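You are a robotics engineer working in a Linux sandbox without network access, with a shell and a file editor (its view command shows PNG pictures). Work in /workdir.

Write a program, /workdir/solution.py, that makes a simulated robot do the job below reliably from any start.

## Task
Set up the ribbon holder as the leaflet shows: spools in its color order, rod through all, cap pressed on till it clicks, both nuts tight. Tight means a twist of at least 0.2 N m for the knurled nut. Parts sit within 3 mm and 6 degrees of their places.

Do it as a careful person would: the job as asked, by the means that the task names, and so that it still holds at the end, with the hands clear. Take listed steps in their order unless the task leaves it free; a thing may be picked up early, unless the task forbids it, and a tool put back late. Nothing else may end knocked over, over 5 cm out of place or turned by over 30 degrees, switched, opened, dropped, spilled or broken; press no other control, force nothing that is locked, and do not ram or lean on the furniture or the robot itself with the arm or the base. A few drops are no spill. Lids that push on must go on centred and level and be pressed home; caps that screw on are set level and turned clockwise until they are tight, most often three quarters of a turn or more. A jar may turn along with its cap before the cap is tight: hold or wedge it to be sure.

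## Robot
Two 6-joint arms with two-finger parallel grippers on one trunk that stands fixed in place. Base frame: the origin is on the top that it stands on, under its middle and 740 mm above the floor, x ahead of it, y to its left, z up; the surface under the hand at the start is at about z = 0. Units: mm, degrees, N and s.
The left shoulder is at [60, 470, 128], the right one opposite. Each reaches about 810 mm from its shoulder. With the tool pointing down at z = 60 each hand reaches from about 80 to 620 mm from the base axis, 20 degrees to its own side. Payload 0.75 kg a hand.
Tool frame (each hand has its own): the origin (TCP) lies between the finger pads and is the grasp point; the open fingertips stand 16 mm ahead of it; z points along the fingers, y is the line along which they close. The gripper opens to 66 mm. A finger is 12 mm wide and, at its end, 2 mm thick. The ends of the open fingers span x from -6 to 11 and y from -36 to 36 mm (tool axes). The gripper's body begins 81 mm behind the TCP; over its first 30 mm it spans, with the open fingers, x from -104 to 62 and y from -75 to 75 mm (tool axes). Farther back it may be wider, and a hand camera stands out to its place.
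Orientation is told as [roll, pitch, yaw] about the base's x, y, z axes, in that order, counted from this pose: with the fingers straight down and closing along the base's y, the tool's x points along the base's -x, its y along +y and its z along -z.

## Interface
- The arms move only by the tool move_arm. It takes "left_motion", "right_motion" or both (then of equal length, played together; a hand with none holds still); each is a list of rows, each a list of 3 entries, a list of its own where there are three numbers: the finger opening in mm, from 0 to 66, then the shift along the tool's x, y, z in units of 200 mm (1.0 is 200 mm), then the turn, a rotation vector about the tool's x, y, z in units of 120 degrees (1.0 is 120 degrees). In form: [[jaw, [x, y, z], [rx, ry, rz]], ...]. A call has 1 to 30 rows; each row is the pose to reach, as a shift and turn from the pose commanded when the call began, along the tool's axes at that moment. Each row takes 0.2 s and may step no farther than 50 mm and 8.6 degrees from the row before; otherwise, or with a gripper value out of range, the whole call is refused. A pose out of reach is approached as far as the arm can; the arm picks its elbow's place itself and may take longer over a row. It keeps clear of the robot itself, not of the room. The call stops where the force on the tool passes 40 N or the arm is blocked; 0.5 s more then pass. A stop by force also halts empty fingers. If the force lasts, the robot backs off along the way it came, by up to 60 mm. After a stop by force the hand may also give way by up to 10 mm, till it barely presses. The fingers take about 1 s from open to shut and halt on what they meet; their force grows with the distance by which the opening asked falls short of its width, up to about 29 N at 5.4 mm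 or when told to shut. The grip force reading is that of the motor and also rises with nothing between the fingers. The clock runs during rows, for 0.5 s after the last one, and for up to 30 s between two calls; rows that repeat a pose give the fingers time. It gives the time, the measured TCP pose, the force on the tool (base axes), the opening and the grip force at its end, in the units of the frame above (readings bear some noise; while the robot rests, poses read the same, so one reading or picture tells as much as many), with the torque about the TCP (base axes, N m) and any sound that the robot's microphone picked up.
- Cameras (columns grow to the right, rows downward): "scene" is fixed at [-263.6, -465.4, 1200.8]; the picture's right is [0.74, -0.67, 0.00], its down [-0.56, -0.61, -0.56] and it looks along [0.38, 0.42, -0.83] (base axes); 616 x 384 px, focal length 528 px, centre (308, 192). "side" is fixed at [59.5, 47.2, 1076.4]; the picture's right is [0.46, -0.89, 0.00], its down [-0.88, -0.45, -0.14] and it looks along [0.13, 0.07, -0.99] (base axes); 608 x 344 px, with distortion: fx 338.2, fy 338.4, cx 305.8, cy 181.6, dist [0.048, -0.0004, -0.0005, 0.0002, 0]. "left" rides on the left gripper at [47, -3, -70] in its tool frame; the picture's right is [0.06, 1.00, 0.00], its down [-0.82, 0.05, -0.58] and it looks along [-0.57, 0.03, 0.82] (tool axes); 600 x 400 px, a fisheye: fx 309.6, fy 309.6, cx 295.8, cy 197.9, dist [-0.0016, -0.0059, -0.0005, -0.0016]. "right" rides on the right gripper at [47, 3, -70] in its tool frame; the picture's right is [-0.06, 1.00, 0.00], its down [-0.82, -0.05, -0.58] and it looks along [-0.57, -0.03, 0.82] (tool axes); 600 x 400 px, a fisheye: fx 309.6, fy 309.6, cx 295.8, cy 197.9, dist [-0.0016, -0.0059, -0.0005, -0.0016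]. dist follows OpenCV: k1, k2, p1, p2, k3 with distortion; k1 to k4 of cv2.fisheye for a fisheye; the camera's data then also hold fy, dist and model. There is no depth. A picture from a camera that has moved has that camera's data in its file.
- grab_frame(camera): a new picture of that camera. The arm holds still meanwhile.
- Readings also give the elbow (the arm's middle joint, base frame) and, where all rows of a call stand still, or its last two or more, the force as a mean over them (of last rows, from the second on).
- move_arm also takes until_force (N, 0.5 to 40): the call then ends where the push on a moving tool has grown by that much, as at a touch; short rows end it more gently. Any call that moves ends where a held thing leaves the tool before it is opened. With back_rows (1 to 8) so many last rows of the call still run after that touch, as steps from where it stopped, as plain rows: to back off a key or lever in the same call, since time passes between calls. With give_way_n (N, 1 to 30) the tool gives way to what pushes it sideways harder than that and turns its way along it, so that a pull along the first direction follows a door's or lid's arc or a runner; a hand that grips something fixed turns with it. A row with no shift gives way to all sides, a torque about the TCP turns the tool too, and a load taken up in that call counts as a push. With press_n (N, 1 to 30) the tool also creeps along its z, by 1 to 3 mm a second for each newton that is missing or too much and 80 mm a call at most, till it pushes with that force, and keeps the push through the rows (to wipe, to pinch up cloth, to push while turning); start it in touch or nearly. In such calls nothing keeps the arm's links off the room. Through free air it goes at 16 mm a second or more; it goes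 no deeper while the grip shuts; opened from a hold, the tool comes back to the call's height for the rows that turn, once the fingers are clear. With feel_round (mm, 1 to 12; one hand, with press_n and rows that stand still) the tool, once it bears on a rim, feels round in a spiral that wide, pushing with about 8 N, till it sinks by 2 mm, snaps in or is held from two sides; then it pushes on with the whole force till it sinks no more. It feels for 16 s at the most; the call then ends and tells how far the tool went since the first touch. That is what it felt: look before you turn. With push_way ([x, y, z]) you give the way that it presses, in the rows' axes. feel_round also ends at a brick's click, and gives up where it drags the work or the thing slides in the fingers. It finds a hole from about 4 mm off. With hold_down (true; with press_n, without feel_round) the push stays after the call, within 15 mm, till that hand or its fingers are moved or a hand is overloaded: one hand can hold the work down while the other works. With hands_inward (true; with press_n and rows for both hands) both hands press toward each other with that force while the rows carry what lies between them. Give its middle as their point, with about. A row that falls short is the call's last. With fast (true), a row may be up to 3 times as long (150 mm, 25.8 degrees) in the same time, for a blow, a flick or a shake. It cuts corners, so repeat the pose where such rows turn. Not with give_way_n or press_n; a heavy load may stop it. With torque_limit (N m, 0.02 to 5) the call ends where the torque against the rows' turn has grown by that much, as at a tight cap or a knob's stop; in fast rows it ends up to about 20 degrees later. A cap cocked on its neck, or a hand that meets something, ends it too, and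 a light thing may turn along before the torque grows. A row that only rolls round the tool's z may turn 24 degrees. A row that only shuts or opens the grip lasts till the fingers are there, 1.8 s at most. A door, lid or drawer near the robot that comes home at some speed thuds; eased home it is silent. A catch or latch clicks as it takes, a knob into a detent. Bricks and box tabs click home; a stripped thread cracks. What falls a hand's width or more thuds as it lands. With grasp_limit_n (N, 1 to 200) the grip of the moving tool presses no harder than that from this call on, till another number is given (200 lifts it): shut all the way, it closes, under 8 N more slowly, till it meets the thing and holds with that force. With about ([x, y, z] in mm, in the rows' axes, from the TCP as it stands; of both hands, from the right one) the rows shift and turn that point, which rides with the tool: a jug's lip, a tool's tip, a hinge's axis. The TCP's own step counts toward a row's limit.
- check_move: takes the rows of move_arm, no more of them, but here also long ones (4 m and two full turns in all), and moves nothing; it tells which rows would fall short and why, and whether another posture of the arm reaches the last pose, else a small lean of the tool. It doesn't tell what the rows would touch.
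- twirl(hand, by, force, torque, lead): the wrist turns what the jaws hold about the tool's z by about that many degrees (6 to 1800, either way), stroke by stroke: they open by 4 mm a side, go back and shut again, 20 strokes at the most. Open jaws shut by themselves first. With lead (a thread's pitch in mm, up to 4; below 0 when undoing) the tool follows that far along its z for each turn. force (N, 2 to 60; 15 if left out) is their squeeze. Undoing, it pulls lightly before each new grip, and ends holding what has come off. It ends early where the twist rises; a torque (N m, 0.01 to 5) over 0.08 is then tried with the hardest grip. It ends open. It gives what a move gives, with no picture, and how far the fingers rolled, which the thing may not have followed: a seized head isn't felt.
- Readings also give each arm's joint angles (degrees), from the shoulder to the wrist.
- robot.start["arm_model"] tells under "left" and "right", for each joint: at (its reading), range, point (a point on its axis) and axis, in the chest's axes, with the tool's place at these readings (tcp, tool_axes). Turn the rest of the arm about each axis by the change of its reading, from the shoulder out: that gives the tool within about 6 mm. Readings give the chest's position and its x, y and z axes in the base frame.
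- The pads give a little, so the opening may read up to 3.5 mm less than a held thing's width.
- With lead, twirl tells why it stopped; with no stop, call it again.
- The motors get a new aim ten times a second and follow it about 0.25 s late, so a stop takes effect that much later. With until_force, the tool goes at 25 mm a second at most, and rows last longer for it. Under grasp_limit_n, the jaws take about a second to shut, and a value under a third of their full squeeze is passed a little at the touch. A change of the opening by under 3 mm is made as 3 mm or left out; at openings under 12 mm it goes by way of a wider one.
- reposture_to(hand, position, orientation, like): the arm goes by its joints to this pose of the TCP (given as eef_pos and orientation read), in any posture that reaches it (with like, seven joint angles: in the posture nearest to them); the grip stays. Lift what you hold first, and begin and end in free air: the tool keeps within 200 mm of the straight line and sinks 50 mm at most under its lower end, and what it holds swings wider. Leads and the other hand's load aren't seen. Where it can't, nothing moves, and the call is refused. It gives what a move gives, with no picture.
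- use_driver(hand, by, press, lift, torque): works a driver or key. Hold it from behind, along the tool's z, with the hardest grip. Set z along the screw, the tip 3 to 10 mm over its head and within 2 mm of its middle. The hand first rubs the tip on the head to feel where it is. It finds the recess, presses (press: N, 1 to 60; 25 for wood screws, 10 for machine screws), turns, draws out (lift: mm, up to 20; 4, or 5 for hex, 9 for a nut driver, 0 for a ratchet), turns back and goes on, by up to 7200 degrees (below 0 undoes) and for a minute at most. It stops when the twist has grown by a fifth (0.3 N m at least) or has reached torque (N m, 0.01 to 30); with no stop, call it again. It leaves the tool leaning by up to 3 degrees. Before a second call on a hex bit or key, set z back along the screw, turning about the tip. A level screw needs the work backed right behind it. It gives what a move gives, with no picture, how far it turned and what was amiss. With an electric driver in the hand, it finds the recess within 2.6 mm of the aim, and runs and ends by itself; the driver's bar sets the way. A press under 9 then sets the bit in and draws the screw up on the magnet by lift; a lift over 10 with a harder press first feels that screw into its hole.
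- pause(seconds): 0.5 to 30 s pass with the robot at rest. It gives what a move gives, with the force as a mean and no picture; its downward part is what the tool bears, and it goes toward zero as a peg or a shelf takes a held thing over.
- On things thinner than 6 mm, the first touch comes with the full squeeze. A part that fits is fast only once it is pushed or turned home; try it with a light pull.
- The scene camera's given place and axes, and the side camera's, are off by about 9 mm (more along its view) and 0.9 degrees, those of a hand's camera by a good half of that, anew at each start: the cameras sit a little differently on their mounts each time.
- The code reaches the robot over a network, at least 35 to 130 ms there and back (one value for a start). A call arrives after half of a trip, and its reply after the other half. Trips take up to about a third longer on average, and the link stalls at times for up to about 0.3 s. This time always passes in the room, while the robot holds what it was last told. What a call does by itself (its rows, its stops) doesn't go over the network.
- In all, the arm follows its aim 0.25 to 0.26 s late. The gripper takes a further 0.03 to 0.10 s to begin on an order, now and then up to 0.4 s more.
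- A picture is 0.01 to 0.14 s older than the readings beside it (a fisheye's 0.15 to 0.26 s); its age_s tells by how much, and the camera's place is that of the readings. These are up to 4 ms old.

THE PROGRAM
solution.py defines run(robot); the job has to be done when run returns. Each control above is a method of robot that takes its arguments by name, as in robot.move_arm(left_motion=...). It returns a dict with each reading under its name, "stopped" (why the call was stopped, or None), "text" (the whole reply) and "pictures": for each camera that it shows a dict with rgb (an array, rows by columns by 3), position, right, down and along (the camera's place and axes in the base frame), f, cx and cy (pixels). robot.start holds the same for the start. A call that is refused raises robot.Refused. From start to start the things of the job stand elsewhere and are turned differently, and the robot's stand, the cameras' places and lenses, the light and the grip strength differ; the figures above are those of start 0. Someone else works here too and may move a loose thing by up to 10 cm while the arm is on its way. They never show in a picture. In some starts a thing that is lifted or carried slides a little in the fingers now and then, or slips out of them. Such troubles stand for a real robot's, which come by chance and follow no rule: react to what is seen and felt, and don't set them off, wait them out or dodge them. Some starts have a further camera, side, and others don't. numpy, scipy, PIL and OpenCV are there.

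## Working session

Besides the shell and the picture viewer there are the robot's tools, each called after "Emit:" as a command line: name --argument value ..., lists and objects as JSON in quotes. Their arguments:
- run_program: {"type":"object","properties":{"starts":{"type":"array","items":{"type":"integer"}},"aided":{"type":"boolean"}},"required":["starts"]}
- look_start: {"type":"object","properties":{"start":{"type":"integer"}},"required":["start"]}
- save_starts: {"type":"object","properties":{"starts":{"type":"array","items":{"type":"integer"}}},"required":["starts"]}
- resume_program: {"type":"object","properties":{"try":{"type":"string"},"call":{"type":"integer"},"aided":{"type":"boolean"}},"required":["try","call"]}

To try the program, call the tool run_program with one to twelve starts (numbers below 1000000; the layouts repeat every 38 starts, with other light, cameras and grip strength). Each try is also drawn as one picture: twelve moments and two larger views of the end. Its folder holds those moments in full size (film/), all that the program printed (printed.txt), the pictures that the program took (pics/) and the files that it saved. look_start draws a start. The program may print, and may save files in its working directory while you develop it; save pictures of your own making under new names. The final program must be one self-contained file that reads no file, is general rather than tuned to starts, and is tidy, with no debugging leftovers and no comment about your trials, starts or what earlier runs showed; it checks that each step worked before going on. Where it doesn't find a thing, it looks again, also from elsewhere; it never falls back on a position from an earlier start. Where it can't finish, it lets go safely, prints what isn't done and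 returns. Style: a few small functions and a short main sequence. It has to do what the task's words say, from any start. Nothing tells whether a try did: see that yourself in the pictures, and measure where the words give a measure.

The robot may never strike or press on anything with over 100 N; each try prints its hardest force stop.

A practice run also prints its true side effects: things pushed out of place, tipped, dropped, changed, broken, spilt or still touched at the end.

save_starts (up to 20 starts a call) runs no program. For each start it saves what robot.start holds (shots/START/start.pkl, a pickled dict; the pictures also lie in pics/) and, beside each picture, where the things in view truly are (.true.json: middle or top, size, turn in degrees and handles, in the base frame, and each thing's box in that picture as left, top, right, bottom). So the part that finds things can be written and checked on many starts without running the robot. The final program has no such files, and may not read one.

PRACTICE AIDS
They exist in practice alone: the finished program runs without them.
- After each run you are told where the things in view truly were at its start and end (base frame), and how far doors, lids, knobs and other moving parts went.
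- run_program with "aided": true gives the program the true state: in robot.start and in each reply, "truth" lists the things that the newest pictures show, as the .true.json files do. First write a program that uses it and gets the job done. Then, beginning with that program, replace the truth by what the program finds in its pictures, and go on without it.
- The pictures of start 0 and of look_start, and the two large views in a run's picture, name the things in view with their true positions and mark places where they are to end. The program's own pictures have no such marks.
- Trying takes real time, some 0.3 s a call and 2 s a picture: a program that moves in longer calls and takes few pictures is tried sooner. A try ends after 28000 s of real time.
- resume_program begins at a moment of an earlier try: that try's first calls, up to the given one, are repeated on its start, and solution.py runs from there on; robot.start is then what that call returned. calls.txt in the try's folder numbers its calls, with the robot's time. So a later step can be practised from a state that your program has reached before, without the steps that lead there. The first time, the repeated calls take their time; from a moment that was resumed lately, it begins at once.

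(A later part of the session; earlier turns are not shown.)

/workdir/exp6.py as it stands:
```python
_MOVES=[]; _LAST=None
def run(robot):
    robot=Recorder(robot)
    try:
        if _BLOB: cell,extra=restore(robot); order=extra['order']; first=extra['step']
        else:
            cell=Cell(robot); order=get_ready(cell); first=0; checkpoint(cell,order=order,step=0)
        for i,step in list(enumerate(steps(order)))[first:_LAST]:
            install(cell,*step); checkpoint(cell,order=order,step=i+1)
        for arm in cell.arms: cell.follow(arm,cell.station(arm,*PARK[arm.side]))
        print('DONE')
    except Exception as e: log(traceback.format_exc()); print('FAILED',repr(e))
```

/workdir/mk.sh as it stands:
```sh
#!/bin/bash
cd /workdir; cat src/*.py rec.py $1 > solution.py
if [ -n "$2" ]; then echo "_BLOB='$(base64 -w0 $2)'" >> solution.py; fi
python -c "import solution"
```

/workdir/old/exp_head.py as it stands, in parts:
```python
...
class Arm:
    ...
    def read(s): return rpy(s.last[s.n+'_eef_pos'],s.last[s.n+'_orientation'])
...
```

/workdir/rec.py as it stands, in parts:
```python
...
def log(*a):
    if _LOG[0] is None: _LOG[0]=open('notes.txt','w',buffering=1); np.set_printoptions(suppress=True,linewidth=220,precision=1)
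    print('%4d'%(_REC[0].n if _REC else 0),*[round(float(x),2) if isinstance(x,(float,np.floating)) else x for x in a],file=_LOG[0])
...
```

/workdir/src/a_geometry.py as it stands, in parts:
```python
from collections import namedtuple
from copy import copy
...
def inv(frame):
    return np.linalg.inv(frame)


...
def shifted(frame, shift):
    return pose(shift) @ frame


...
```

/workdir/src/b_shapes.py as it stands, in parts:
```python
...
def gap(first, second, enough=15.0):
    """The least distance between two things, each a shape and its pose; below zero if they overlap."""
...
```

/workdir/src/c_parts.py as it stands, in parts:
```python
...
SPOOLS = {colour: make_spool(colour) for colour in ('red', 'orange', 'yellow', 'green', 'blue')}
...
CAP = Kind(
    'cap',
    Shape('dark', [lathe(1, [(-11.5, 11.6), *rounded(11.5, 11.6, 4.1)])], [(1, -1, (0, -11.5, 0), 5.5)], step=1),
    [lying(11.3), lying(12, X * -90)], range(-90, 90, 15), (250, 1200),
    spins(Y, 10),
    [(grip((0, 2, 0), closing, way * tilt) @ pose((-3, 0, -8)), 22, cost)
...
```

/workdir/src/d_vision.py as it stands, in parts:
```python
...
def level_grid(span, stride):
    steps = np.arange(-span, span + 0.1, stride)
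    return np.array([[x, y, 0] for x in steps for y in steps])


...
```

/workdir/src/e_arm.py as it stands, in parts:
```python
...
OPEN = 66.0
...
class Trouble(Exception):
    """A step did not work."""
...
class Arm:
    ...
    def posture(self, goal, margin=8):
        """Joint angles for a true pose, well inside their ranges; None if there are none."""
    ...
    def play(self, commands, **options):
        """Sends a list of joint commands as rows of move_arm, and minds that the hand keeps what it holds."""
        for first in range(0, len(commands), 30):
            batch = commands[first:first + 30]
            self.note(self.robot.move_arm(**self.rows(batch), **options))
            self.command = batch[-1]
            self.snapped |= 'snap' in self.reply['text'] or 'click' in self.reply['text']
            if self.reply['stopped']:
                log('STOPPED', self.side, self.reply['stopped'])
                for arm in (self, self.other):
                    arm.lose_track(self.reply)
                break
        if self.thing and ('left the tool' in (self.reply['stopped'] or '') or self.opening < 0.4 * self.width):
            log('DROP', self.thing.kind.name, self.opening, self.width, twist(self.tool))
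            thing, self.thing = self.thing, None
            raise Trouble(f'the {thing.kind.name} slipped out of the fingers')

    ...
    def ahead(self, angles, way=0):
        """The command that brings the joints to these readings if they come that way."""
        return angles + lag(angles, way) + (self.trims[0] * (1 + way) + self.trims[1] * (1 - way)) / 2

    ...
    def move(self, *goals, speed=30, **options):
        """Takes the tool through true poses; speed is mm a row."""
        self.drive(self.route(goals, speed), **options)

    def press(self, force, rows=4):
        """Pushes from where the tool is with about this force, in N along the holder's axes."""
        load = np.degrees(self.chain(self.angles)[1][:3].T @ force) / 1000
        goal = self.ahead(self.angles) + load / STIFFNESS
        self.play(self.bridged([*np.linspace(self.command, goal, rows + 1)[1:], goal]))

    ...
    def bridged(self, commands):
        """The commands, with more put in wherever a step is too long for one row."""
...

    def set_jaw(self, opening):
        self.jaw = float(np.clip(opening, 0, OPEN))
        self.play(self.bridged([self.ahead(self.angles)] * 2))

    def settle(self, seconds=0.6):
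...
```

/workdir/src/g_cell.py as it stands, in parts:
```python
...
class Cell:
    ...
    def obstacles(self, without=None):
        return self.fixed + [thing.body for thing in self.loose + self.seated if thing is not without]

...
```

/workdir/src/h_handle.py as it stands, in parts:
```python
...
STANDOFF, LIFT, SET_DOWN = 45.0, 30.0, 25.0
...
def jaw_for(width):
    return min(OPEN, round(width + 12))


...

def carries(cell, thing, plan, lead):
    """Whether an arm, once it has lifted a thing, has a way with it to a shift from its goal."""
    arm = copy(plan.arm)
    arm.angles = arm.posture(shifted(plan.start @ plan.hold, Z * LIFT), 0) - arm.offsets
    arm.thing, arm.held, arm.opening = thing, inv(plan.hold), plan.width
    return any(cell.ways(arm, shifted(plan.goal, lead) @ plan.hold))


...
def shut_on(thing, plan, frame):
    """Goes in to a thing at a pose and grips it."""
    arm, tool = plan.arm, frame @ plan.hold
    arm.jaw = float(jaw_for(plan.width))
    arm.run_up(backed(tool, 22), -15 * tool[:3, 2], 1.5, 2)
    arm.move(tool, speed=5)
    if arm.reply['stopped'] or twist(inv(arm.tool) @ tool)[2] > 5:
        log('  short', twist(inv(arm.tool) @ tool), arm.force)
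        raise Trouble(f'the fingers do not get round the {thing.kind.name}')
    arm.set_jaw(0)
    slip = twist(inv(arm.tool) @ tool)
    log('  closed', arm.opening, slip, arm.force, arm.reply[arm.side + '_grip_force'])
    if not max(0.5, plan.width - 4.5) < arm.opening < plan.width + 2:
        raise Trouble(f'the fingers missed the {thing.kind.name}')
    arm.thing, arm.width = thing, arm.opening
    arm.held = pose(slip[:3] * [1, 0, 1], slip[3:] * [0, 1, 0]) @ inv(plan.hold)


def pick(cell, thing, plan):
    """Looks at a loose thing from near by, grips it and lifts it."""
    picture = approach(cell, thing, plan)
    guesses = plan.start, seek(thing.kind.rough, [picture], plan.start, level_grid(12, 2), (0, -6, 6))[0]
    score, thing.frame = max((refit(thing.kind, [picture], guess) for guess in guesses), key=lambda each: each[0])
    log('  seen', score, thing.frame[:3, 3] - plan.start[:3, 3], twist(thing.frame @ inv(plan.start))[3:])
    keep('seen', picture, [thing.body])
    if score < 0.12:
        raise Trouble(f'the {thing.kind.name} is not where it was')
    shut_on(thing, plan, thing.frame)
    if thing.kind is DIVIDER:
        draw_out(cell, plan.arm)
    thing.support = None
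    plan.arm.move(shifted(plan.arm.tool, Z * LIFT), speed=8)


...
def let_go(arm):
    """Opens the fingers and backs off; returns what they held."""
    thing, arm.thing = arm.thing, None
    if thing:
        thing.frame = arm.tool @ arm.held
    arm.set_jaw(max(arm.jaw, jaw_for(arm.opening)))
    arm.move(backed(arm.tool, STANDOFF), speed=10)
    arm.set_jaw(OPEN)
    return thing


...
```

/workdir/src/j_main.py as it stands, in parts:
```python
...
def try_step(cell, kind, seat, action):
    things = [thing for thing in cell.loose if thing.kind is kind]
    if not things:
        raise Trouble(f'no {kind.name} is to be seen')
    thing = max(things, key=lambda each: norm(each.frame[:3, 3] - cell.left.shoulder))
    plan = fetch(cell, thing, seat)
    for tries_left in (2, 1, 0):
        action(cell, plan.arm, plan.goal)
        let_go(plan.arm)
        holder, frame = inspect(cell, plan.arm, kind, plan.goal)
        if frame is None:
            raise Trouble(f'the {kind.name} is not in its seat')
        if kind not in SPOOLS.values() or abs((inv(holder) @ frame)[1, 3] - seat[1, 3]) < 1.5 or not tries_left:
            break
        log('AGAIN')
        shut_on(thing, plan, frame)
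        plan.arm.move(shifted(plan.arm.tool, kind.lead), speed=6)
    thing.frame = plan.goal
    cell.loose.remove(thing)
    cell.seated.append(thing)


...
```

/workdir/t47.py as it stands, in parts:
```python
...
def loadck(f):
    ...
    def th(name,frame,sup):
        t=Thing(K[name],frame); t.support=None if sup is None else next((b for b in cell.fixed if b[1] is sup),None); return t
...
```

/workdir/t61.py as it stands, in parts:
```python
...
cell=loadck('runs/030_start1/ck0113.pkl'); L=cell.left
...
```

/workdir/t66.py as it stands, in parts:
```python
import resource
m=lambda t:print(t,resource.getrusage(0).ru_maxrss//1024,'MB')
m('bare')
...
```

View /workdir/v/a.png

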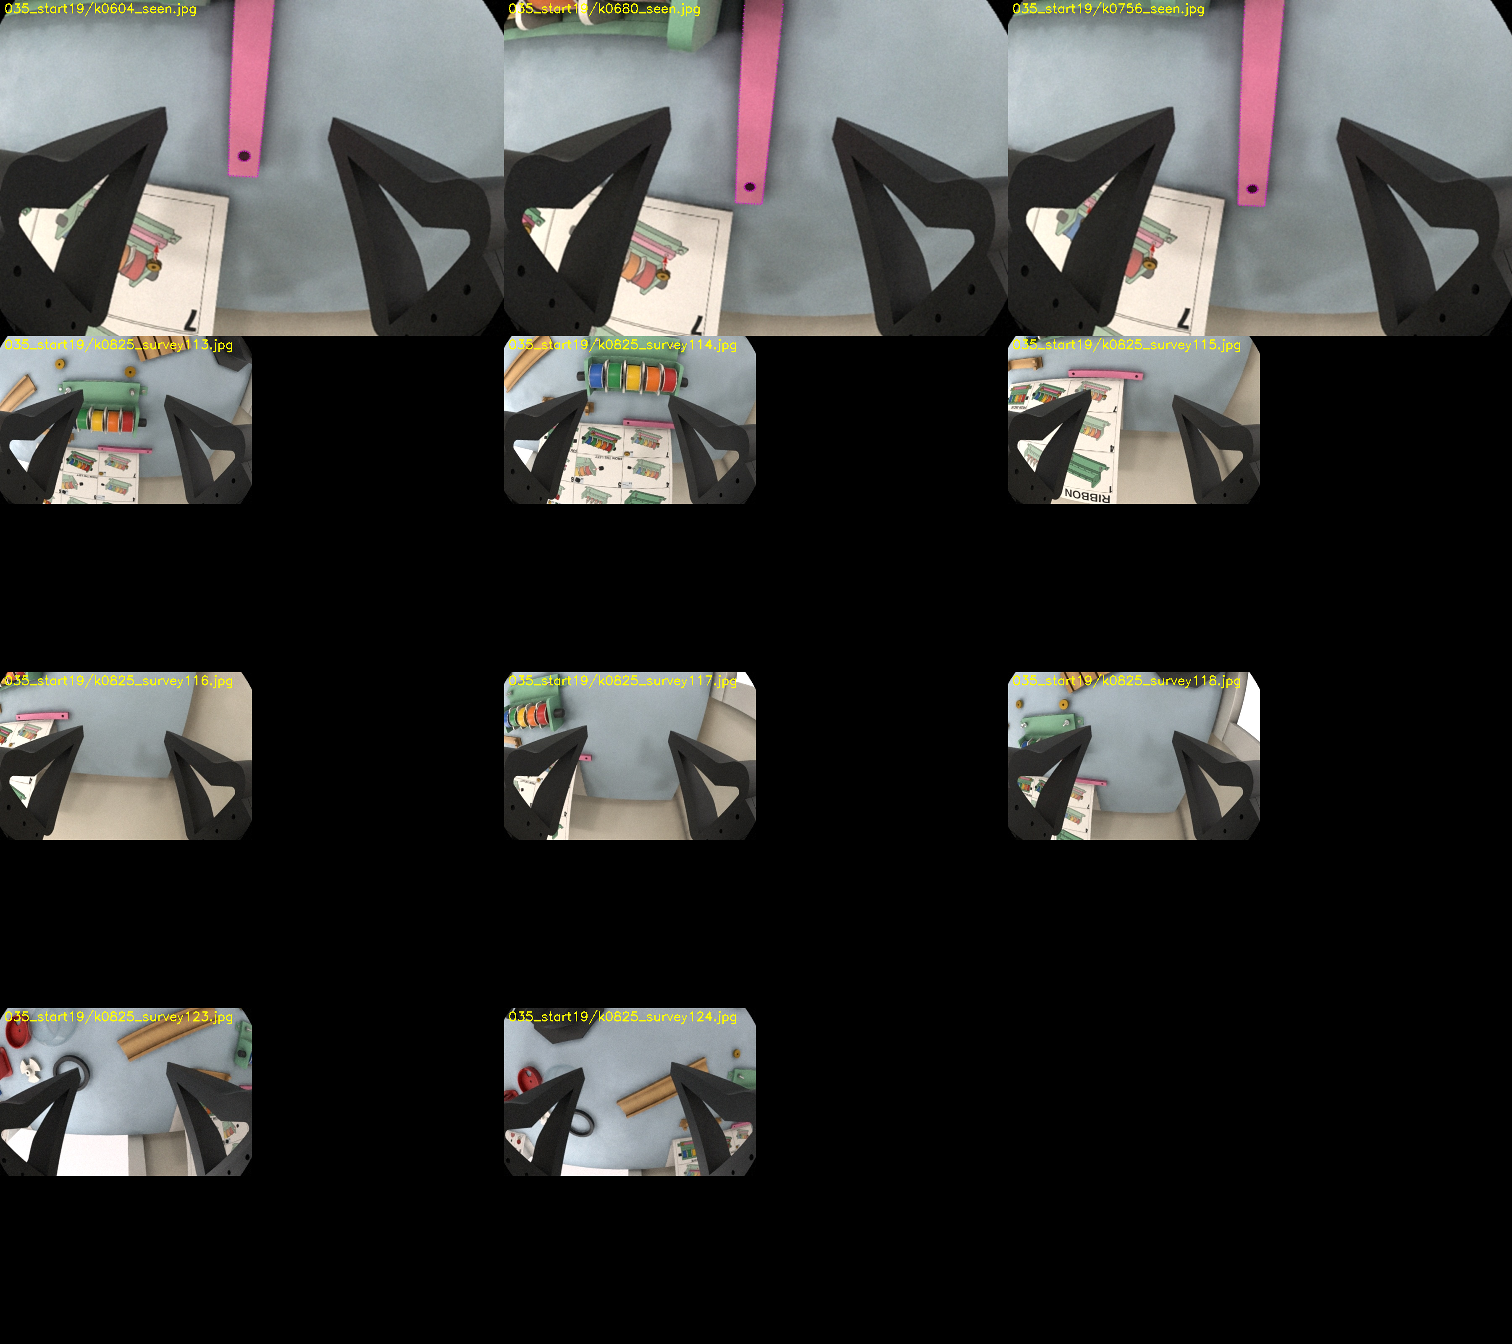

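```bash
cd /workdir && cp -r src old/src_035 && python - <<'EOF'
def sub(f,a,b):
    s=open(f).read(); assert s.count(a)==1,(f,a,s.count(a)); open(f,'w').write(s.replace(a,b))
sub('src/e_arm.py','''            self.snapped |= 'snap' in self.reply['text'] or 'click' in self.reply['text']
''','''            for sound in re.findall(r'\\b(snap|click|pop)\\b', self.reply['text']):
                self.snapped = self.other.snapped = sound != 'pop'
''')
sub('src/a_geometry.py','from collections import namedtuple','import re\nfrom collections import namedtuple')
sub('src/e_arm.py','''    def set_jaw(self, opening):
        self.jaw = float(np.clip(opening, 0, OPEN))
        self.play(self.bridged([self.ahead(self.angles)] * 2))
''','''    def set_jaw(self, opening, relax=True):
        """Moves the fingers; unless told otherwise, the arm stops pushing."""
        self.jaw = float(np.clip(opening, 0, OPEN))
        self.play(self.bridged([self.ahead(self.angles) if relax else self.command] * 2))
''')
sub('src/i_steps.py','''            arm.set_jaw(0)
            arm.other.set_jaw(0)
        if arm.snapped:
            let_go(arm.other)
            return
        arm.move(shifted(tool, CAP.lead), speed=3, learn=False)
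''','''            arm.press(-Y * 4)
        if arm.snapped:
            arm.set_jaw(jaw_for(arm.opening), relax=False)
            arm.other.press(Y * 4)
            arm.other.set_jaw(jaw_for(arm.other.opening), relax=False)
            let_go(arm.other)
            return
        arm.move(shifted(tool, CAP.lead), speed=3, learn=False)
        arm.other.set_jaw(0)
''')
sub('src/h_handle.py','''    arm.set_jaw(max(arm.jaw, jaw_for(arm.opening)))
''','''    arm.set_jaw(arm.jaw or jaw_for(arm.opening))
''')
sub('src/h_handle.py','''def carries(cell, thing, plan, lead):
    """Whether an arm, once it has lifted a thing, has a way with it to a shift from its goal."""
    arm = copy(plan.arm)
    arm.angles = arm.posture(shifted(plan.start @ plan.hold, Z * LIFT), 0) - arm.offsets
''','''def way_out(cell, thing):
    """The level shift that a thing needs before it can be lifted clear of all others."""
    others = [(other, min(gap(thing.body, other) - 1, 4)) for other in cell.obstacles(thing) if other is not thing.support]
    for shift in sorted(level_grid(70, 10), key=norm):
        steps = [shift * part + Z * 3 for part in (0.25, 0.5, 0.75)] + [shift + Z * rise for rise in range(3, 70, 8)]
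        if all(gap((thing.kind.shape, shifted(thing.frame, step)), other) > least for other, least in others for step in steps):
            return shift
    return np.zeros(3)


def carries(cell, thing, plan, lead):
    """Whether an arm, once it has lifted a thing, has a way with it to a shift from its goal."""
    arm = copy(plan.arm)
    lifted = arm.posture(shifted(plan.start @ plan.hold, way_out(cell, thing) + Z * LIFT), 0)
    if lifted is None:
        return False
    arm.angles = lifted - arm.offsets
''')
sub('src/h_handle.py','''    thing.support = None
    plan.arm.move(shifted(plan.arm.tool, Z * LIFT), speed=8)
''','''    tool, aside = plan.arm.tool, way_out(cell, thing)
    log('  aside', aside) if aside.any() else 0
    thing.support = None
    steps = (Z * 4, aside + Z * 4) if aside.any() else ()
    plan.arm.move(*(shifted(tool, step) for step in (*steps, aside + Z * LIFT)), speed=8)
''')
sub('src/j_main.py','''        if kind not in SPOOLS.values() or abs((inv(holder) @ frame)[1, 3] - seat[1, 3]) < 1.5 or not tries_left:
            break
''','''        off_centre = kind in SPOOLS.values() and abs((inv(holder) @ frame)[1, 3] - seat[1, 3]) > 1.3
        if not (off_centre and tries_left or kind is CAP and not plan.arm.snapped):
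            break
''')
sub('src/j_main.py','''        plan.arm.move(shifted(plan.arm.tool, kind.lead), speed=6)
''','''        plan.arm.move(shifted(plan.arm.tool, kind.lead), speed=6)
    else:
        raise Trouble('the cap does not stay on')
''')
EOF
grep -n "check.*spool" -A1 runs/035_start8/notes.txt runs/035_start19/notes.txt | grep -v '^--' | cut -c1-170; grep -h "heard" runs/03[05]*/notes.txt | sed 's/.*heard/heard/' | sort | uniq -c; sed -n 1,40p t61.py
```

```text
runs/035_start8/notes.txt:106: 259   check red spool 0.65 124 [-0.9  0.1  0.8] [0.1 0.1 0. ]
runs/035_start8/notes.txt-107- 259   TRUTH [[347, 186, 40]]
runs/035_start8/notes.txt:127: 287   check orange spool 0.53 113 [ 1.8 -0.5  0.7] [ 0.   0.  -0.3]
runs/035_start8/notes.txt-128- 287   TRUTH [[347, 186, 40], [350, 147, 40]]
runs/035_start8/notes.txt:155: 337   check yellow spool 0.6 134 [-1.9 -0.8  0.8] [0.1 0.  0.3]
runs/035_start8/notes.txt-156- 337   TRUTH [[347, 186, 40], [350, 147, 40], [346, 109, 40]]
runs/035_start8/notes.txt:176: 365   check green spool 0.51 119 [ 1.6 -1.7  0.6] [-0.1  0.  -0.3]
runs/035_start8/notes.txt-177- 365   TRUTH [[347, 186, 40], [350, 147, 40], [346, 109, 40], [350, 71, 40]]
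runs/035_start8/notes.txt:197: 388   check green spool 0.61 114 [-1.   1.2  0.5] [-0.2 -0.  -0.4]
runs/035_start8/notes.txt-198- 388   TRUTH [[347, 186, 40], [350, 147, 40], [346, 109, 40], [347, 74, 40]]
runs/035_start8/notes.txt:218: 419   check blue spool 0.71 135 [-0.8  1.4  0.7] [-0.1  0.  -0.1]
runs/035_start8/notes.txt-219- 419   TRUTH [[347, 186, 40], [350, 147, 40], [346, 109, 40], [347, 74, 40], [347, 36, 40]]
runs/035_start19/notes.txt:123: 285   check red spool 0.63 128 [-1.3 -0.9  0.6] [0.2 0.  0.1]
runs/035_start19/notes.txt-124- 285   TRUTH [[346, 185, 40]]
runs/035_start19/notes.txt:155: 339   check orange spool 0.59 113 [0.9 1.4 0.6] [-0.  -0.  -0.1]
runs/035_start19/notes.txt-156- 339   TRUTH [[346, 185, 40], [349, 150, 40]]
runs/035_start19/notes.txt:183: 389   check yellow spool 0.65 139 [ 1.  -0.5  0.9] [0.  0.  0.1]
runs/035_start19/notes.txt-184- 389   TRUTH [[346, 185, 40], [349, 150, 40], [349, 110, 40]]
runs/035_start19/notes.txt:211: 439   check green spool 0.51 117 [-1.8 -1.   0.6] [-0.   0.   0.3]
runs/035_start19/notes.txt-212- 439   TRUTH [[346, 185, 40], [349, 150, 40], [349, 110, 40], [346, 71, 40]]
runs/035_start19/notes.txt:255: 502   check blue spool 0.63 144 [-1.1 -0.8  0.9] [-0.2 -0.   0.1]
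runs/035_start19/notes.txt-256- 502   TRUTH [[346, 185, 40], [349, 150, 40], [349, 110, 40], [346, 71, 40], [347, 34, 40]]
      7 heard: pop
     19 heard: snap
from t47 import *
import time
cell=loadck('runs/030_start1/ck0113.pkl'); L=cell.left
for sh in SURVEY_SHIFTS:
  for arm in cell.arms:
    for x,y,yaw,lean in LOOKOUTS[arm.side]:
        g=cell.station(arm,x+sh[0],y+sh[1],yaw,lean); w=cell.way(arm,g)
        if w is None: print('no way',arm.side,x,y,sh)
        else: arm.angles=arm.route(w)[-1]
for f in ('runs/030_start8/ck0212.pkl','runs/030_start5/ck0185.pkl',sorted(glob.glob('runs/030_start1/ck*'))[-1]):
    cell=loadck(f); cell.make_room=lambda a:0
    th=[t for t in cell.loose if t.kind is DIVIDER] or [t for t in cell.loose if 'spool' in t.kind.name]; th=th[0]
    seat=pose((0,57,38)) if th.kind is DIVIDER else pose((0,-76,38))
    t=time.time(); p=workable(cell,th,plans(cell,th,th.frame,seat),th.kind.lead); print(f,p and (p.arm.side,p.cost,twist(p.start@p.hold)),time.time()-t)
```

```bash
cd /workdir && cat > t67.py <<'EOF'
from t47 import *
import time
for d in sorted(glob.glob('runs/035_start*')):
    cks=sorted(glob.glob(d+'/ck*')); 
    for f in (cks[0],cks[11]):
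        cell=loadck(f); t=time.time()
        out=[(th.kind.name,way_out(cell,th)) for th in cell.loose]
        print(f,[o for o in out if o[1].any()],round(time.time()-t,2))
EOF
python t67.py; ls runs/035_start19/ck*; ls runs/035_start10/ck*; ./mk.sh exp6.py runs/035_start19/ck0557.pkl 2>&1 | tail -1; grep CHECKPOINT runs/035_start19/notes.txt | cut -c1-5,75-100 | tail -3
```

```text
runs/035_start1/ck0113.pkl [] 0.46
runs/035_start1/ck0567.pkl [] 0.09
runs/035_start10/ck0113.pkl [] 0.47
runs/035_start10/ck0943.pkl [] 0.09
runs/035_start19/ck0113.pkl [] 0.45
runs/035_start19/ck0597.pkl [('guide bar', array([-10.,  20.,   0.]))] 0.33
runs/035_start27/ck0113.pkl [] 0.44
runs/035_start27/ck0562.pkl [] 0.09
runs/035_start5/ck0113.pkl [] 0.43
runs/035_start5/ck0666.pkl [] 0.09
runs/035_start7/ck0113.pkl [] 0.43
runs/035_start7/ck0567.pkl [] 0.08
runs/035_start8/ck0113.pkl [] 0.42
runs/035_start8/ck0579.pkl [] 0.08
runs/035_start9/ck0113.pkl [] 0.41
runs/035_start9/ck0577.pkl [] 0.08
runs/035_start19/ck0113.pkl
runs/035_start19/ck0158.pkl
runs/035_start19/ck0183.pkl
runs/035_start19/ck0207.pkl
runs/035_start19/ck0233.pkl
runs/035_start19/ck0285.pkl
runs/035_start19/ck0339.pkl
runs/035_start19/ck0389.pkl
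runs/035_start19/ck0439.pkl
runs/035_start19/ck0502.pkl
runs/035_start19/ck0555.pkl
runs/035_start19/ck0597.pkl
runs/035_start10/ck0113.pkl
runs/035_start10/ck0150.pkl
runs/035_start10/ck0175.pkl
runs/035_start10/ck0198.pkl
runs/035_start10/ck0221.pkl
runs/035_start10/ck0271.pkl
runs/035_start10/ck0321.pkl
runs/035_start10/ck0371.pkl
runs/035_start10/ck0421.pkl
runs/035_start10/ck0471.pkl
runs/035_start10/ck0522.pkl
runs/035_start10/ck0943.pkl
runs/035_start10/ck0969.pkl
runs/035_start10/ck1186.pkl
runs/035_start10/ck1330.pkl
base64: runs/035_start19/ck0557.pkl: No such file or directory
 502 tep': 9} real 986 clock 89
 555 tep': 10} real 1075 clock 
 597 tep': 11} real 1153 clock 
```

```bash
cd /workdir && ./mk.sh exp6.py
```

```text
(no output)
```

Emit:
run_program --starts '[19,11,13,14,16,17,18,20,21,22]'

```text
start 19: the program ran to its end; ended at 1837 s after 1076 calls; force stops 0; side effects: rd nut0 is still touched; picture: runs/036_start19/film.png
truly, at the start (base frame, mm): spool divider middle [105.0, 330.0, 27.0], turned -65.0 degrees; spool divider middle [119.0, 299.0, 27.0], turned -65.0 degrees; spool divider middle [133.0, 268.0, 27.0], turned -65.0 degrees; spool divider middle [147.0, 237.0, 27.0], turned -65.0 degrees; small ribbon spool middle [332.0, -274.0, 33.0], turned -154.0 degrees; small ribbon spool middle [259.0, -126.0, 33.0], turned -154.0 degrees; small ribbon spool middle [356.0, -323.0, 33.0], turned -154.0 degrees; small ribbon spool middle [283.0, -175.0, 33.0], turned -154.0 degrees; small ribbon spool middle [308.0, -225.0, 33.0], turned -154.0 degrees; spool rod middle [443.0, -76.0, 22.0], turned 173.0 degrees; guide bar middle [388.0, 233.0, 6.0], turned 7.0 degrees; rod cap middle [466.0, 296.0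, 11.0], turned 174.0 degrees; knurled nut middle [223.0, 184.0, 7.0], turned -174.0 degrees; knurled nut middle [202.0, 7.0, 7.0], turned -54.0 degrees; rod rest middle [444.0, -78.0, 12.0], turned -97.0 degrees; spool cradle middle [306.0, -225.0, 7.0], turned -64.0 degrees
truly, at the end (base frame, mm): spool divider middle [348.0, 167.0, 34.0], turned 90.0 degrees; spool divider middle [348.0, 129.0, 34.0], turned 90.0 degrees; spool divider middle [348.0, 91.0, 34.0], turned 90.0 degrees; spool divider middle [348.0, 53.0, 34.0], turned 90.0 degrees; small ribbon spool middle [346.0, 185.0, 40.0], turned 0.0 degrees; small ribbon spool middle [349.0, 147.0, 40.0], turned 0.0 degrees; small ribbon spool middle [349.0, 110.0, 40.0], turned -180.0 degrees; small ribbon spool middle [346.0, 72.0, 40.0], turned 0.0 degrees; small ribbon spool middle [346.0, 35.0, 40.0], turned 0.0 degrees; spool rod middle [348.0, 106.0, 39.0], turned 180.0 degrees; guide bar middle [270.0, 110.0, 26.0], turned -90.0 degrees; rod cap middle [348.0, 224.0, 39.0], turned 1.0 degrees; knurled nut middle [272.0, 31.0, 100.0], turned -165.0 degrees; knurled nut middle [270.0, 28.0, 43.0], turned 179.0 degrees; rod rest middle [443.0, -78.0, 12.0], turned -96.0 degrees; divider block middle [141.0, 253.0, 8.0], turned -65.0 degrees
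FAILED Trouble('there is no room to lay the nut down')

start 11: the program ran to its end; ended at 1338 s after 912 calls; force stops 0; side effects: none; picture: runs/036_start11/film.png
truly, at the start (base frame, mm): spool divider middle [251.0, 438.0, 27.0], turned -107.0 degrees; spool divider middle [240.0, 406.0, 27.0], turned -107.0 degrees; spool divider middle [230.0, 373.0, 27.0], turned -107.0 degrees; spool divider middle [220.0, 341.0, 27.0], turned -107.0 degrees; small ribbon spool middle [265.0, -166.0, 33.0], turned 170.0 degrees; small ribbon spool middle [294.0, -4.0, 33.0], turned 170.0 degrees; small ribbon spool middle [255.0, -220.0, 33.0], turned 170.0 degrees; small ribbon spool middle [284.0, -58.0, 33.0], turned 170.0 degrees; small ribbon spool middle [275.0, -112.0, 33.0], turned 170.0 degrees; spool rod middle [389.0, -145.0, 22.0], turned 170.0 degrees; guide bar middle [427.0, 346.0, 6.0], turned 84.0 degrees; rod cap middle [357.0, 366.0, 11.0], turned -149.0 degrees; knurled nut middle [428.0, 177.0, 7.0], turned -133.0 degrees; knurled nut middle [450.0, 576.0, 7.0], turned -169.0 degrees; pocket wheel middle [389.0, -535.0, 13.0], turned -90.0 degrees; globe collar middle [418.0, -395.0, 8.0], turned -90.0 degrees
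truly, at the end (base frame, mm): spool divider middle [347.0, 229.0, 34.0], turned -90.0 degrees; spool divider middle [347.0, 267.0, 34.0], turned -90.0 degrees; spool divider middle [348.0, 191.0, 34.0], turned -90.0 degrees; spool divider middle [348.0, 153.0, 34.0], turned -90.0 degrees; small ribbon spool middle [349.0, 286.0, 40.0], turned 180.0 degrees; small ribbon spool middle [350.0, 248.0, 40.0], turned 180.0 degrees; small ribbon spool middle [348.0, 210.0, 40.0], turned 180.0 degrees; small ribbon spool middle [350.0, 173.0, 40.0], turned 180.0 degrees; small ribbon spool middle [349.0, 135.0, 40.0], turned -180.0 degrees; spool rod middle [347.0, 206.0, 39.0], turned 180.0 degrees; guide bar middle [271.0, 209.0, 25.0], turned 90.0 degrees; rod cap middle [348.0, 324.0, 39.0], turned 169.0 degrees; knurled nut middle [270.0, 128.0, 37.0], turned -175.0 degrees; knurled nut middle [270.0, 292.0, 37.0], turned 53.0 degrees; globe middle [268.0, -390.0, 45.0], turned -90.0 degrees; divider block middle [235.0, 389.0, 8.0], turned -107.0 degrees
DONE

start 13: the program ran to its end; ended at 1472 s after 929 calls; force stops 0; side effects: none; picture: runs/036_start13/film.png
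truly, at the start (base frame, mm): spool divider middle [275.0, 423.0, 27.0], turned -77.0 degrees; spool divider middle [283.0, 390.0, 27.0], turned -77.0 degrees; spool divider middle [291.0, 357.0, 27.0], turned -77.0 degrees; spool divider middle [299.0, 324.0, 27.0], turned -77.0 degrees; small ribbon spool middle [193.0, -143.0, 33.0], turned -170.0 degrees; small ribbon spool middle [165.0, 19.0, 33.0], turned -170.0 degrees; small ribbon spool middle [202.0, -197.0, 33.0], turned -170.0 degrees; small ribbon spool middle [174.0, -35.0, 33.0], turned -170.0 degrees; small ribbon spool middle [183.0, -89.0, 33.0], turned -170.0 degrees; spool rod middle [378.0, -107.0, 22.0], turned 161.0 degrees; guide bar middle [405.0, 155.0, 6.0], turned 87.0 degrees; rod cap middle [480.0, 275.0, 11.0], turned 150.0 degrees; knurled nut middle [437.0, 360.0, 7.0], turned 158.0 degrees; knurled nut middle [153.0, 173.0, 7.0], turned 45.0 degrees; globe collar middle [418.0, -495.0, 8.0], turned -90.0 degrees; globe middle [268.0, -490.0, 45.0], turned -90.0 degrees
truly, at the end (base frame, mm): spool divider middle [349.0, 167.0, 34.0], turned -90.0 degrees; spool divider middle [348.0, 129.0, 34.0], turned -90.0 degrees; spool divider middle [347.0, 91.0, 34.0], turned -90.0 degrees; spool divider middle [348.0, 53.0, 34.0], turned -90.0 degrees; small ribbon spool middle [350.0, 185.0, 40.0], turned -180.0 degrees; small ribbon spool middle [347.0, 149.0, 40.0], turned 180.0 degrees; small ribbon spool middle [349.0, 110.0, 40.0], turned 180.0 degrees; small ribbon spool middle [350.0, 73.0, 40.0], turned -180.0 degrees; small ribbon spool middle [350.0, 33.0, 40.0], turned 180.0 degrees; spool rod middle [347.0, 106.0, 39.0], turned -180.0 degrees; guide bar middle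 [405.0, 155.0, 6.0], turned 87.0 degrees; rod cap middle [347.0, 224.0, 39.0], turned 0.0 degrees; knurled nut middle [437.0, 360.0, 7.0], turned 158.0 degrees; knurled nut middle [153.0, 173.0, 7.0], turned 45.0 degrees; divider block middle [286.0, 376.0, 8.0], turned -78.0 degrees; globe middle [268.0, -490.0, 45.0], turned -90.0 degrees
FAILED Trouble('no hand can get at the guide bar')

start 14: the program ran to its end; ended at 1273 s after 761 calls; force stops 0; side effects: rd bar is still touched; picture: runs/036_start14/film.png
truly, at the start (base frame, mm): spool divider middle [187.0, 374.0, 27.0], turned -61.0 degrees; spool divider middle [204.0, 344.0, 27.0], turned -61.0 degrees; spool divider middle [220.0, 315.0, 27.0], turned -61.0 degrees; spool divider middle [237.0, 285.0, 27.0], turned -61.0 degrees; small ribbon spool middle [224.0, -284.0, 33.0], turned 164.0 degrees; small ribbon spool middle [270.0, -125.0, 33.0], turned 164.0 degrees; small ribbon spool middle [209.0, -337.0, 33.0], turned 164.0 degrees; small ribbon spool middle [255.0, -178.0, 33.0], turned 164.0 degrees; small ribbon spool middle [239.0, -231.0, 33.0], turned 164.0 degrees; spool rod middle [389.0, -254.0, 22.0], turned 169.0 degrees; guide bar middle [436.0, 74.0, 6.0], turned -98.0 degrees; rod cap middle [338.0, 344.0, 11.0], turned 179.0 degrees; knurled nut middle [565.0, 318.0, 7.0], turned 101.0 degrees; knurled nut middle [423.0, 439.0, 7.0], turned -159.0 degrees; rod rest middle [389.0, -256.0, 12.0], turned -101.0 degrees; spool cradle middle [238.0, -231.0, 7.0], turned -106.0 degrees
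truly, at the end (base frame, mm): spool divider middle [348.0, 167.0, 34.0], turned -90.0 degrees; spool divider middle [348.0, 129.0, 34.0], turned -90.0 degrees; spool divider middle [348.0, 91.0, 34.0], turned -90.0 degrees; spool divider middle [348.0, 53.0, 34.0], turned -90.0 degrees; small ribbon spool middle [349.0, 185.0, 40.0], turned 180.0 degrees; small ribbon spool middle [347.0, 149.0, 40.0], turned 180.0 degrees; small ribbon spool middle [348.0, 110.0, 40.0], turned 180.0 degrees; small ribbon spool middle [349.0, 73.0, 40.0], turned 180.0 degrees; small ribbon spool middle [349.0, 34.0, 40.0], turned -180.0 degrees; spool rod middle [348.0, 106.0, 39.0], turned -180.0 degrees; guide bar middle [268.0, 114.0, 96.0], turned -90.0 degrees; rod cap middle [347.0, 224.0, 39.0], turned 1.0 degrees; knurled nut middle [565.0, 318.0, 7.0], turned 101.0 degrees; divider block middle [221.0, 310.0, 8.0], turned -63.0 degrees; spool cradle middle [238.0, -231.0, 7.0], turned -106.0 degrees; leaflet middle [595.0, 48.0, 133.0], turned -92.0 degrees
FAILED Trouble('there is no room to lay the guide bar down')

start 16: the program ran to its end; ended at 1572 s after 1010 calls; force stops 0; side effects: none; picture: runs/036_start16/film.png
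truly, at the start (base frame, mm): spool divider middle [296.0, 418.0, 27.0], turned -88.0 degrees; spool divider middle [297.0, 384.0, 27.0], turned -88.0 degrees; spool divider middle [298.0, 350.0, 27.0], turned -88.0 degrees; spool divider middle [299.0, 316.0, 27.0], turned -88.0 degrees; small ribbon spool middle [312.0, -273.0, 33.0], turned -163.0 degrees; small ribbon spool middle [265.0, -115.0, 33.0], turned -163.0 degrees; small ribbon spool middle [328.0, -326.0, 33.0], turned -163.0 degrees; small ribbon spool middle [281.0, -168.0, 33.0], turned -163.0 degrees; small ribbon spool middle [296.0, -221.0, 33.0], turned -163.0 degrees; spool rod middle [428.0, -239.0, 22.0], turned 173.0 degrees; guide bar middle [411.0, 59.0, 6.0], turned -83.0 degrees; rod cap middle [369.0, 255.0, 11.0], turned -173.0 degrees; knurled nut middle [125.0, 243.0, 7.0], turned 68.0 degrees; knurled nut middle [538.0, 381.0, 7.0], turned 75.0 degrees; spool cradle middle [295.0, -221.0, 7.0], turned -73.0 degrees; leaflet middle [583.0, 33.0, 133.0], turned -90.0 degrees
truly, at the end (base frame, mm): spool divider middle [348.0, 167.0, 34.0], turned -90.0 degrees; spool divider middle [348.0, 129.0, 34.0], turned -90.0 degrees; spool divider middle [348.0, 91.0, 34.0], turned -90.0 degrees; spool divider middle [347.0, 53.0, 34.0], turned -90.0 degrees; small ribbon spool middle [349.0, 186.0, 40.0], turned -180.0 degrees; small ribbon spool middle [349.0, 150.0, 40.0], turned 180.0 degrees; small ribbon spool middle [349.0, 109.0, 40.0], turned -180.0 degrees; small ribbon spool middle [349.0, 71.0, 40.0], turned -180.0 degrees; small ribbon spool middle [348.0, 35.0, 40.0], turned -180.0 degrees; spool rod middle [348.0, 106.0, 39.0], turned -180.0 degrees; guide bar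 middle [270.0, 111.0, 25.0], turned -90.0 degrees; rod cap middle [348.0, 224.0, 39.0], turned 1.0 degrees; knurled nut middle [270.0, 192.0, 37.0], turned 23.0 degrees; knurled nut middle [270.0, 28.0, 37.0], turned -47.0 degrees; divider block middle [298.0, 370.0, 8.0], turned -88.0 degrees; spool cradle middle [296.0, -221.0, 7.0], turned -74.0 degrees
DONE

start 17: the program ran to its end; ended at 1498 s after 1014 calls; force stops 0; side effects: none; picture: runs/036_start17/film.png
truly, at the start (base frame, mm): spool divider middle [274.0, 386.0, 27.0], turned -80.0 degrees; spool divider middle [280.0, 353.0, 27.0], turned -80.0 degrees; spool divider middle [286.0, 319.0, 27.0], turned -80.0 degrees; spool divider middle [292.0, 286.0, 27.0], turned -80.0 degrees; small ribbon spool middle [289.0, -225.0, 33.0], turned 160.0 degrees; small ribbon spool middle [346.0, -70.0, 33.0], turned 160.0 degrees; small ribbon spool middle [270.0, -276.0, 33.0], turned 160.0 degrees; small ribbon spool middle [327.0, -122.0, 33.0], turned 160.0 degrees; small ribbon spool middle [308.0, -173.0, 33.0], turned 160.0 degrees; spool rod middle [430.0, -159.0, 22.0], turned 171.0 degrees; guide bar middle [447.0, 171.0, 6.0], turned -94.0 degrees; rod cap middle [374.0, 266.0, 11.0], turned -179.0 degrees; knurled nut middle [456.0, 371.0, 7.0], turned -24.0 degrees; knurled nut middle [169.0, 237.0, 7.0], turned -160.0 degrees; divider block middle [283.0, 336.0, 8.0], turned -80.0 degrees; spool cradle middle [307.0, -173.0, 7.0], turned -110.0 degrees
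truly, at the end (base frame, mm): spool divider middle [348.0, 167.0, 34.0], turned -90.0 degrees; spool divider middle [348.0, 129.0, 34.0], turned -90.0 degrees; spool divider middle [348.0, 91.0, 34.0], turned -90.0 degrees; spool divider middle [348.0, 53.0, 34.0], turned -90.0 degrees; small ribbon spool middle [348.0, 186.0, 40.0], turned 180.0 degrees; small ribbon spool middle [348.0, 147.0, 40.0], turned -180.0 degrees; small ribbon spool middle [348.0, 109.0, 40.0], turned 180.0 degrees; small ribbon spool middle [349.0, 73.0, 40.0], turned 180.0 degrees; small ribbon spool middle [350.0, 33.0, 40.0], turned -180.0 degrees; spool rod middle [348.0, 106.0, 39.0], turned 180.0 degrees; guide bar middle [271.0, 110.0, 25.0], turned -90.0 degrees; rod cap middle [348.0, 224.0, 39.0], turned 0.0 degrees; knurled nut middle [270.0, 28.0, 37.0], turned -145.0 degrees; knurled nut middle [270.0, 192.0, 37.0], turned 106.0 degrees; divider block middle [283.0, 336.0, 8.0], turned -80.0 degrees; globe middle [268.0, -490.0, 45.0], turned -90.0 degrees
DONE

start 18: the program ran to its end; ended at 1546 s after 1047 calls; force stops 0; side effects: none; picture: runs/036_start18/film.png
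truly, at the start (base frame, mm): spool divider middle [206.0, 286.0, 27.0], turned -84.0 degrees; spool divider middle [210.0, 253.0, 27.0], turned -84.0 degrees; spool divider middle [213.0, 219.0, 27.0], turned -84.0 degrees; spool divider middle [214.0, 185.0, 27.0], turned -84.0 degrees; small ribbon spool middle [337.0, -250.0, 33.0], turned -155.0 degrees; small ribbon spool middle [267.0, -100.0, 33.0], turned -155.0 degrees; small ribbon spool middle [360.0, -300.0, 33.0], turned -155.0 degrees; small ribbon spool middle [290.0, -150.0, 33.0], turned -155.0 degrees; small ribbon spool middle [313.0, -200.0, 33.0], turned -155.0 degrees; spool rod middle [436.0, -163.0, 22.0], turned 176.0 degrees; guide bar middle [431.0, 93.0, 6.0], turned -75.0 degrees; rod cap middle [482.0, 276.0, 11.0], turned -172.0 degrees; knurled nut middle [571.0, 358.0, 7.0], turned -32.0 degrees; knurled nut middle [406.0, 248.0, 7.0], turned 90.0 degrees; divider block middle [211.0, 236.0, 8.0], turned -84.0 degrees; spool cradle middle [312.0, -201.0, 7.0], turned -65.0 degrees
truly, at the end (base frame, mm): spool divider middle [349.0, 167.0, 34.0], turned -90.0 degrees; spool divider middle [348.0, 129.0, 34.0], turned -90.0 degrees; spool divider middle [348.0, 91.0, 34.0], turned -90.0 degrees; spool divider middle [348.0, 53.0, 34.0], turned -90.0 degrees; small ribbon spool middle [347.0, 186.0, 40.0], turned 0.0 degrees; small ribbon spool middle [347.0, 147.0, 40.0], turned -180.0 degrees; small ribbon spool middle [348.0, 110.0, 40.0], turned 180.0 degrees; small ribbon spool middle [350.0, 71.0, 40.0], turned 180.0 degrees; small ribbon spool middle [346.0, 34.0, 40.0], turned 0.0 degrees; spool rod middle [348.0, 106.0, 39.0], turned 180.0 degrees; guide bar middle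 [271.0, 110.0, 25.0], turned -90.0 degrees; rod cap middle [348.0, 224.0, 39.0], turned 0.0 degrees; knurled nut middle [270.0, 28.0, 37.0], turned -124.0 degrees; knurled nut middle [270.0, 192.0, 37.0], turned 57.0 degrees; spool cradle middle [313.0, -200.0, 7.0], turned -65.0 degrees; globe middle [268.0, -490.0, 45.0], turned -90.0 degrees
DONE

start 20: the program ran to its end; ended at 1367 s after 885 calls; force stops 0; side effects: none; picture: runs/036_start20/film.png
truly, at the start (base frame, mm): spool divider middle [205.0, 436.0, 27.0], turned -69.0 degrees; spool divider middle [217.0, 404.0, 27.0], turned -69.0 degrees; spool divider middle [230.0, 372.0, 27.0], turned -69.0 degrees; spool divider middle [242.0, 341.0, 27.0], turned -69.0 degrees; small ribbon spool middle [209.0, -86.0, 33.0], turned -155.0 degrees; small ribbon spool middle [138.0, 63.0, 33.0], turned -155.0 degrees; small ribbon spool middle [233.0, -136.0, 33.0], turned -155.0 degrees; small ribbon spool middle [162.0, 13.0, 33.0], turned -155.0 degrees; small ribbon spool middle [186.0, -36.0, 33.0], turned -155.0 degrees; spool rod middle [428.0, -110.0, 22.0], turned -171.0 degrees; guide bar middle [407.0, 138.0, 6.0], turned -90.0 degrees; rod cap middle [431.0, 356.0, 11.0], turned 175.0 degrees; knurled nut middle [217.0, 198.0, 7.0], turned 114.0 degrees; knurled nut middle [479.0, 351.0, 7.0], turned 19.0 degrees; globe collar middle [418.0, -445.0, 8.0], turned -90.0 degrees; globe middle [268.0, -440.0, 45.0], turned -90.0 degrees
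truly, at the end (base frame, mm): spool divider middle [349.0, 217.0, 34.0], turned -90.0 degrees; spool divider middle [348.0, 179.0, 34.0], turned -90.0 degrees; spool divider middle [348.0, 141.0, 34.0], turned -90.0 degrees; spool divider middle [348.0, 103.0, 34.0], turned -90.0 degrees; small ribbon spool middle [349.0, 239.0, 40.0], turned 180.0 degrees; small ribbon spool middle [349.0, 201.0, 40.0], turned 180.0 degrees; small ribbon spool middle [349.0, 160.0, 40.0], turned 180.0 degrees; small ribbon spool middle [349.0, 121.0, 40.0], turned -180.0 degrees; small ribbon spool middle [350.0, 84.0, 40.0], turned 180.0 degrees; spool rod middle [348.0, 155.0, 39.0], turned 180.0 degrees; guide bar middle [407.0, 138.0, 6.0], turned -90.0 degrees; rod cap middle [348.0, 273.0, 39.0], turned 1.0 degrees; knurled nut middle [217.0, 198.0, 7.0], turned 114.0 degrees; knurled nut middle [479.0, 351.0, 7.0], turned 19.0 degrees; globe middle [268.0, -440.0, 45.0], turned -90.0 degrees; divider block middle [233.0, 365.0, 8.0], turned -70.0 degrees
FAILED Trouble('no hand can get at the guide bar')

start 21: the program ran to its end; ended at 1172 s after 736 calls; force stops 0; side effects: rd nut1 is still touched; picture: runs/036_start21/film.png
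truly, at the start (base frame, mm): spool divider middle [218.0, 387.0, 27.0], turned -73.0 degrees; spool divider middle [227.0, 354.0, 27.0], turned -73.0 degrees; spool divider middle [237.0, 322.0, 27.0], turned -73.0 degrees; spool divider middle [247.0, 289.0, 27.0], turned -73.0 degrees; small ribbon spool middle [130.0, -144.0, 33.0], turned 163.0 degrees; small ribbon spool middle [179.0, 13.0, 33.0], turned 163.0 degrees; small ribbon spool middle [113.0, -197.0, 33.0], turned 163.0 degrees; small ribbon spool middle [162.0, -39.0, 33.0], turned 163.0 degrees; small ribbon spool middle [146.0, -92.0, 33.0], turned 163.0 degrees; spool rod middle [425.0, -201.0, 22.0], turned 173.0 degrees; guide bar middle [291.0, -187.0, 6.0], turned -67.0 degrees; rod cap middle [417.0, 294.0, 11.0], turned -170.0 degrees; knurled nut middle [138.0, 254.0, 7.0], turned 179.0 degrees; knurled nut middle [293.0, -18.0, 7.0], turned -109.0 degrees; globe collar middle [418.0, -495.0, 8.0], turned -90.0 degrees; globe middle [268.0, -490.0, 45.0], turned -90.0 degrees
truly, at the end (base frame, mm): spool divider middle [348.0, 167.0, 34.0], turned -90.0 degrees; spool divider middle [347.0, 129.0, 34.0], turned -90.0 degrees; spool divider middle [348.0, 91.0, 34.0], turned -90.0 degrees; spool divider middle [348.0, 53.0, 34.0], turned -90.0 degrees; small ribbon spool middle [350.0, 186.0, 40.0], turned 0.0 degrees; small ribbon spool middle [350.0, 148.0, 40.0], turned 180.0 degrees; small ribbon spool middle [349.0, 110.0, 40.0], turned 0.0 degrees; small ribbon spool middle [349.0, 73.0, 40.0], turned 180.0 degrees; small ribbon spool middle [349.0, 34.0, 40.0], turned 180.0 degrees; spool rod middle [347.0, 106.0, 39.0], turned -180.0 degrees; guide bar middle [270.0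, 110.0, 26.0], turned 90.0 degrees; rod cap middle [347.0, 224.0, 39.0], turned 1.0 degrees; knurled nut middle [138.0, 254.0, 7.0], turned 179.0 degrees; knurled nut middle [270.0, 35.0, 101.0], turned -105.0 degrees; spool cradle middle [145.0, -92.0, 7.0], turned -107.0 degrees; divider block middle [232.0, 340.0, 8.0], turned -73.0 degrees
FAILED Trouble('there is no room to lay the nut down')

start 22: the program ran to its end; ended at 2425 s after 1631 calls; force stops 0; side effects: none; picture: runs/036_start22/film.png
truly, at the start (base frame, mm): spool divider middle [298.0, 406.0, 27.0], turned -86.0 degrees; spool divider middle [300.0, 372.0, 27.0], turned -86.0 degrees; spool divider middle [302.0, 338.0, 27.0], turned -86.0 degrees; spool divider middle [305.0, 305.0, 27.0], turned -86.0 degrees; small ribbon spool middle [286.0, -193.0, 33.0], turned -151.0 degrees; small ribbon spool middle [206.0, -49.0, 33.0], turned -151.0 degrees; small ribbon spool middle [313.0, -241.0, 33.0], turned -151.0 degrees; small ribbon spool middle [233.0, -97.0, 33.0], turned -151.0 degrees; small ribbon spool middle [259.0, -145.0, 33.0], turned -151.0 degrees; spool rod middle [406.0, -226.0, 22.0], turned 171.0 degrees; guide bar middle [452.0, 204.0, 6.0], turned -89.0 degrees; rod cap middle [395.0, 285.0, 11.0], turned -167.0 degrees; knurled nut middle [206.0, 47.0, 7.0], turned -120.0 degrees; knurled nut middle [584.0, 299.0, 7.0], turned -91.0 degrees; spool cradle middle [258.0, -146.0, 7.0], turned -61.0 degrees; rod rest middle [407.0, -228.0, 12.0], turned -99.0 degrees
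truly, at the end (base frame, mm): spool divider middle [348.0, 167.0, 34.0], turned -90.0 degrees; spool divider middle [348.0, 129.0, 34.0], turned -90.0 degrees; spool divider middle [348.0, 91.0, 34.0], turned -90.0 degrees; spool divider middle [348.0, 53.0, 34.0], turned -90.0 degrees; small ribbon spool middle [348.0, 185.0, 40.0], turned 180.0 degrees; small ribbon spool middle [350.0, 147.0, 40.0], turned 180.0 degrees; small ribbon spool middle [349.0, 110.0, 40.0], turned 180.0 degrees; small ribbon spool middle [347.0, 72.0, 40.0], turned -180.0 degrees; small ribbon spool middle [349.0, 34.0, 40.0], turned 0.0 degrees; spool rod middle [347.0, 106.0, 39.0], turned 180.0 degrees; guide bar middle [270.0, 110.0, 26.0], turned -91.0 degrees; rod cap middle [348.0, 224.0, 39.0], turned 9.0 degrees; knurled nut middle [270.0, 28.0, 38.0], turned 157.0 degrees; knurled nut middle [484.0, -138.0, 14.0], turned 145.0 degrees; rod rest middle [406.0, -228.0, 12.0], turned -98.0 degrees; leaflet middle [595.0, 39.0, 133.0], turned -91.0 degrees
FAILED Trouble('the nut is not where it was')
```

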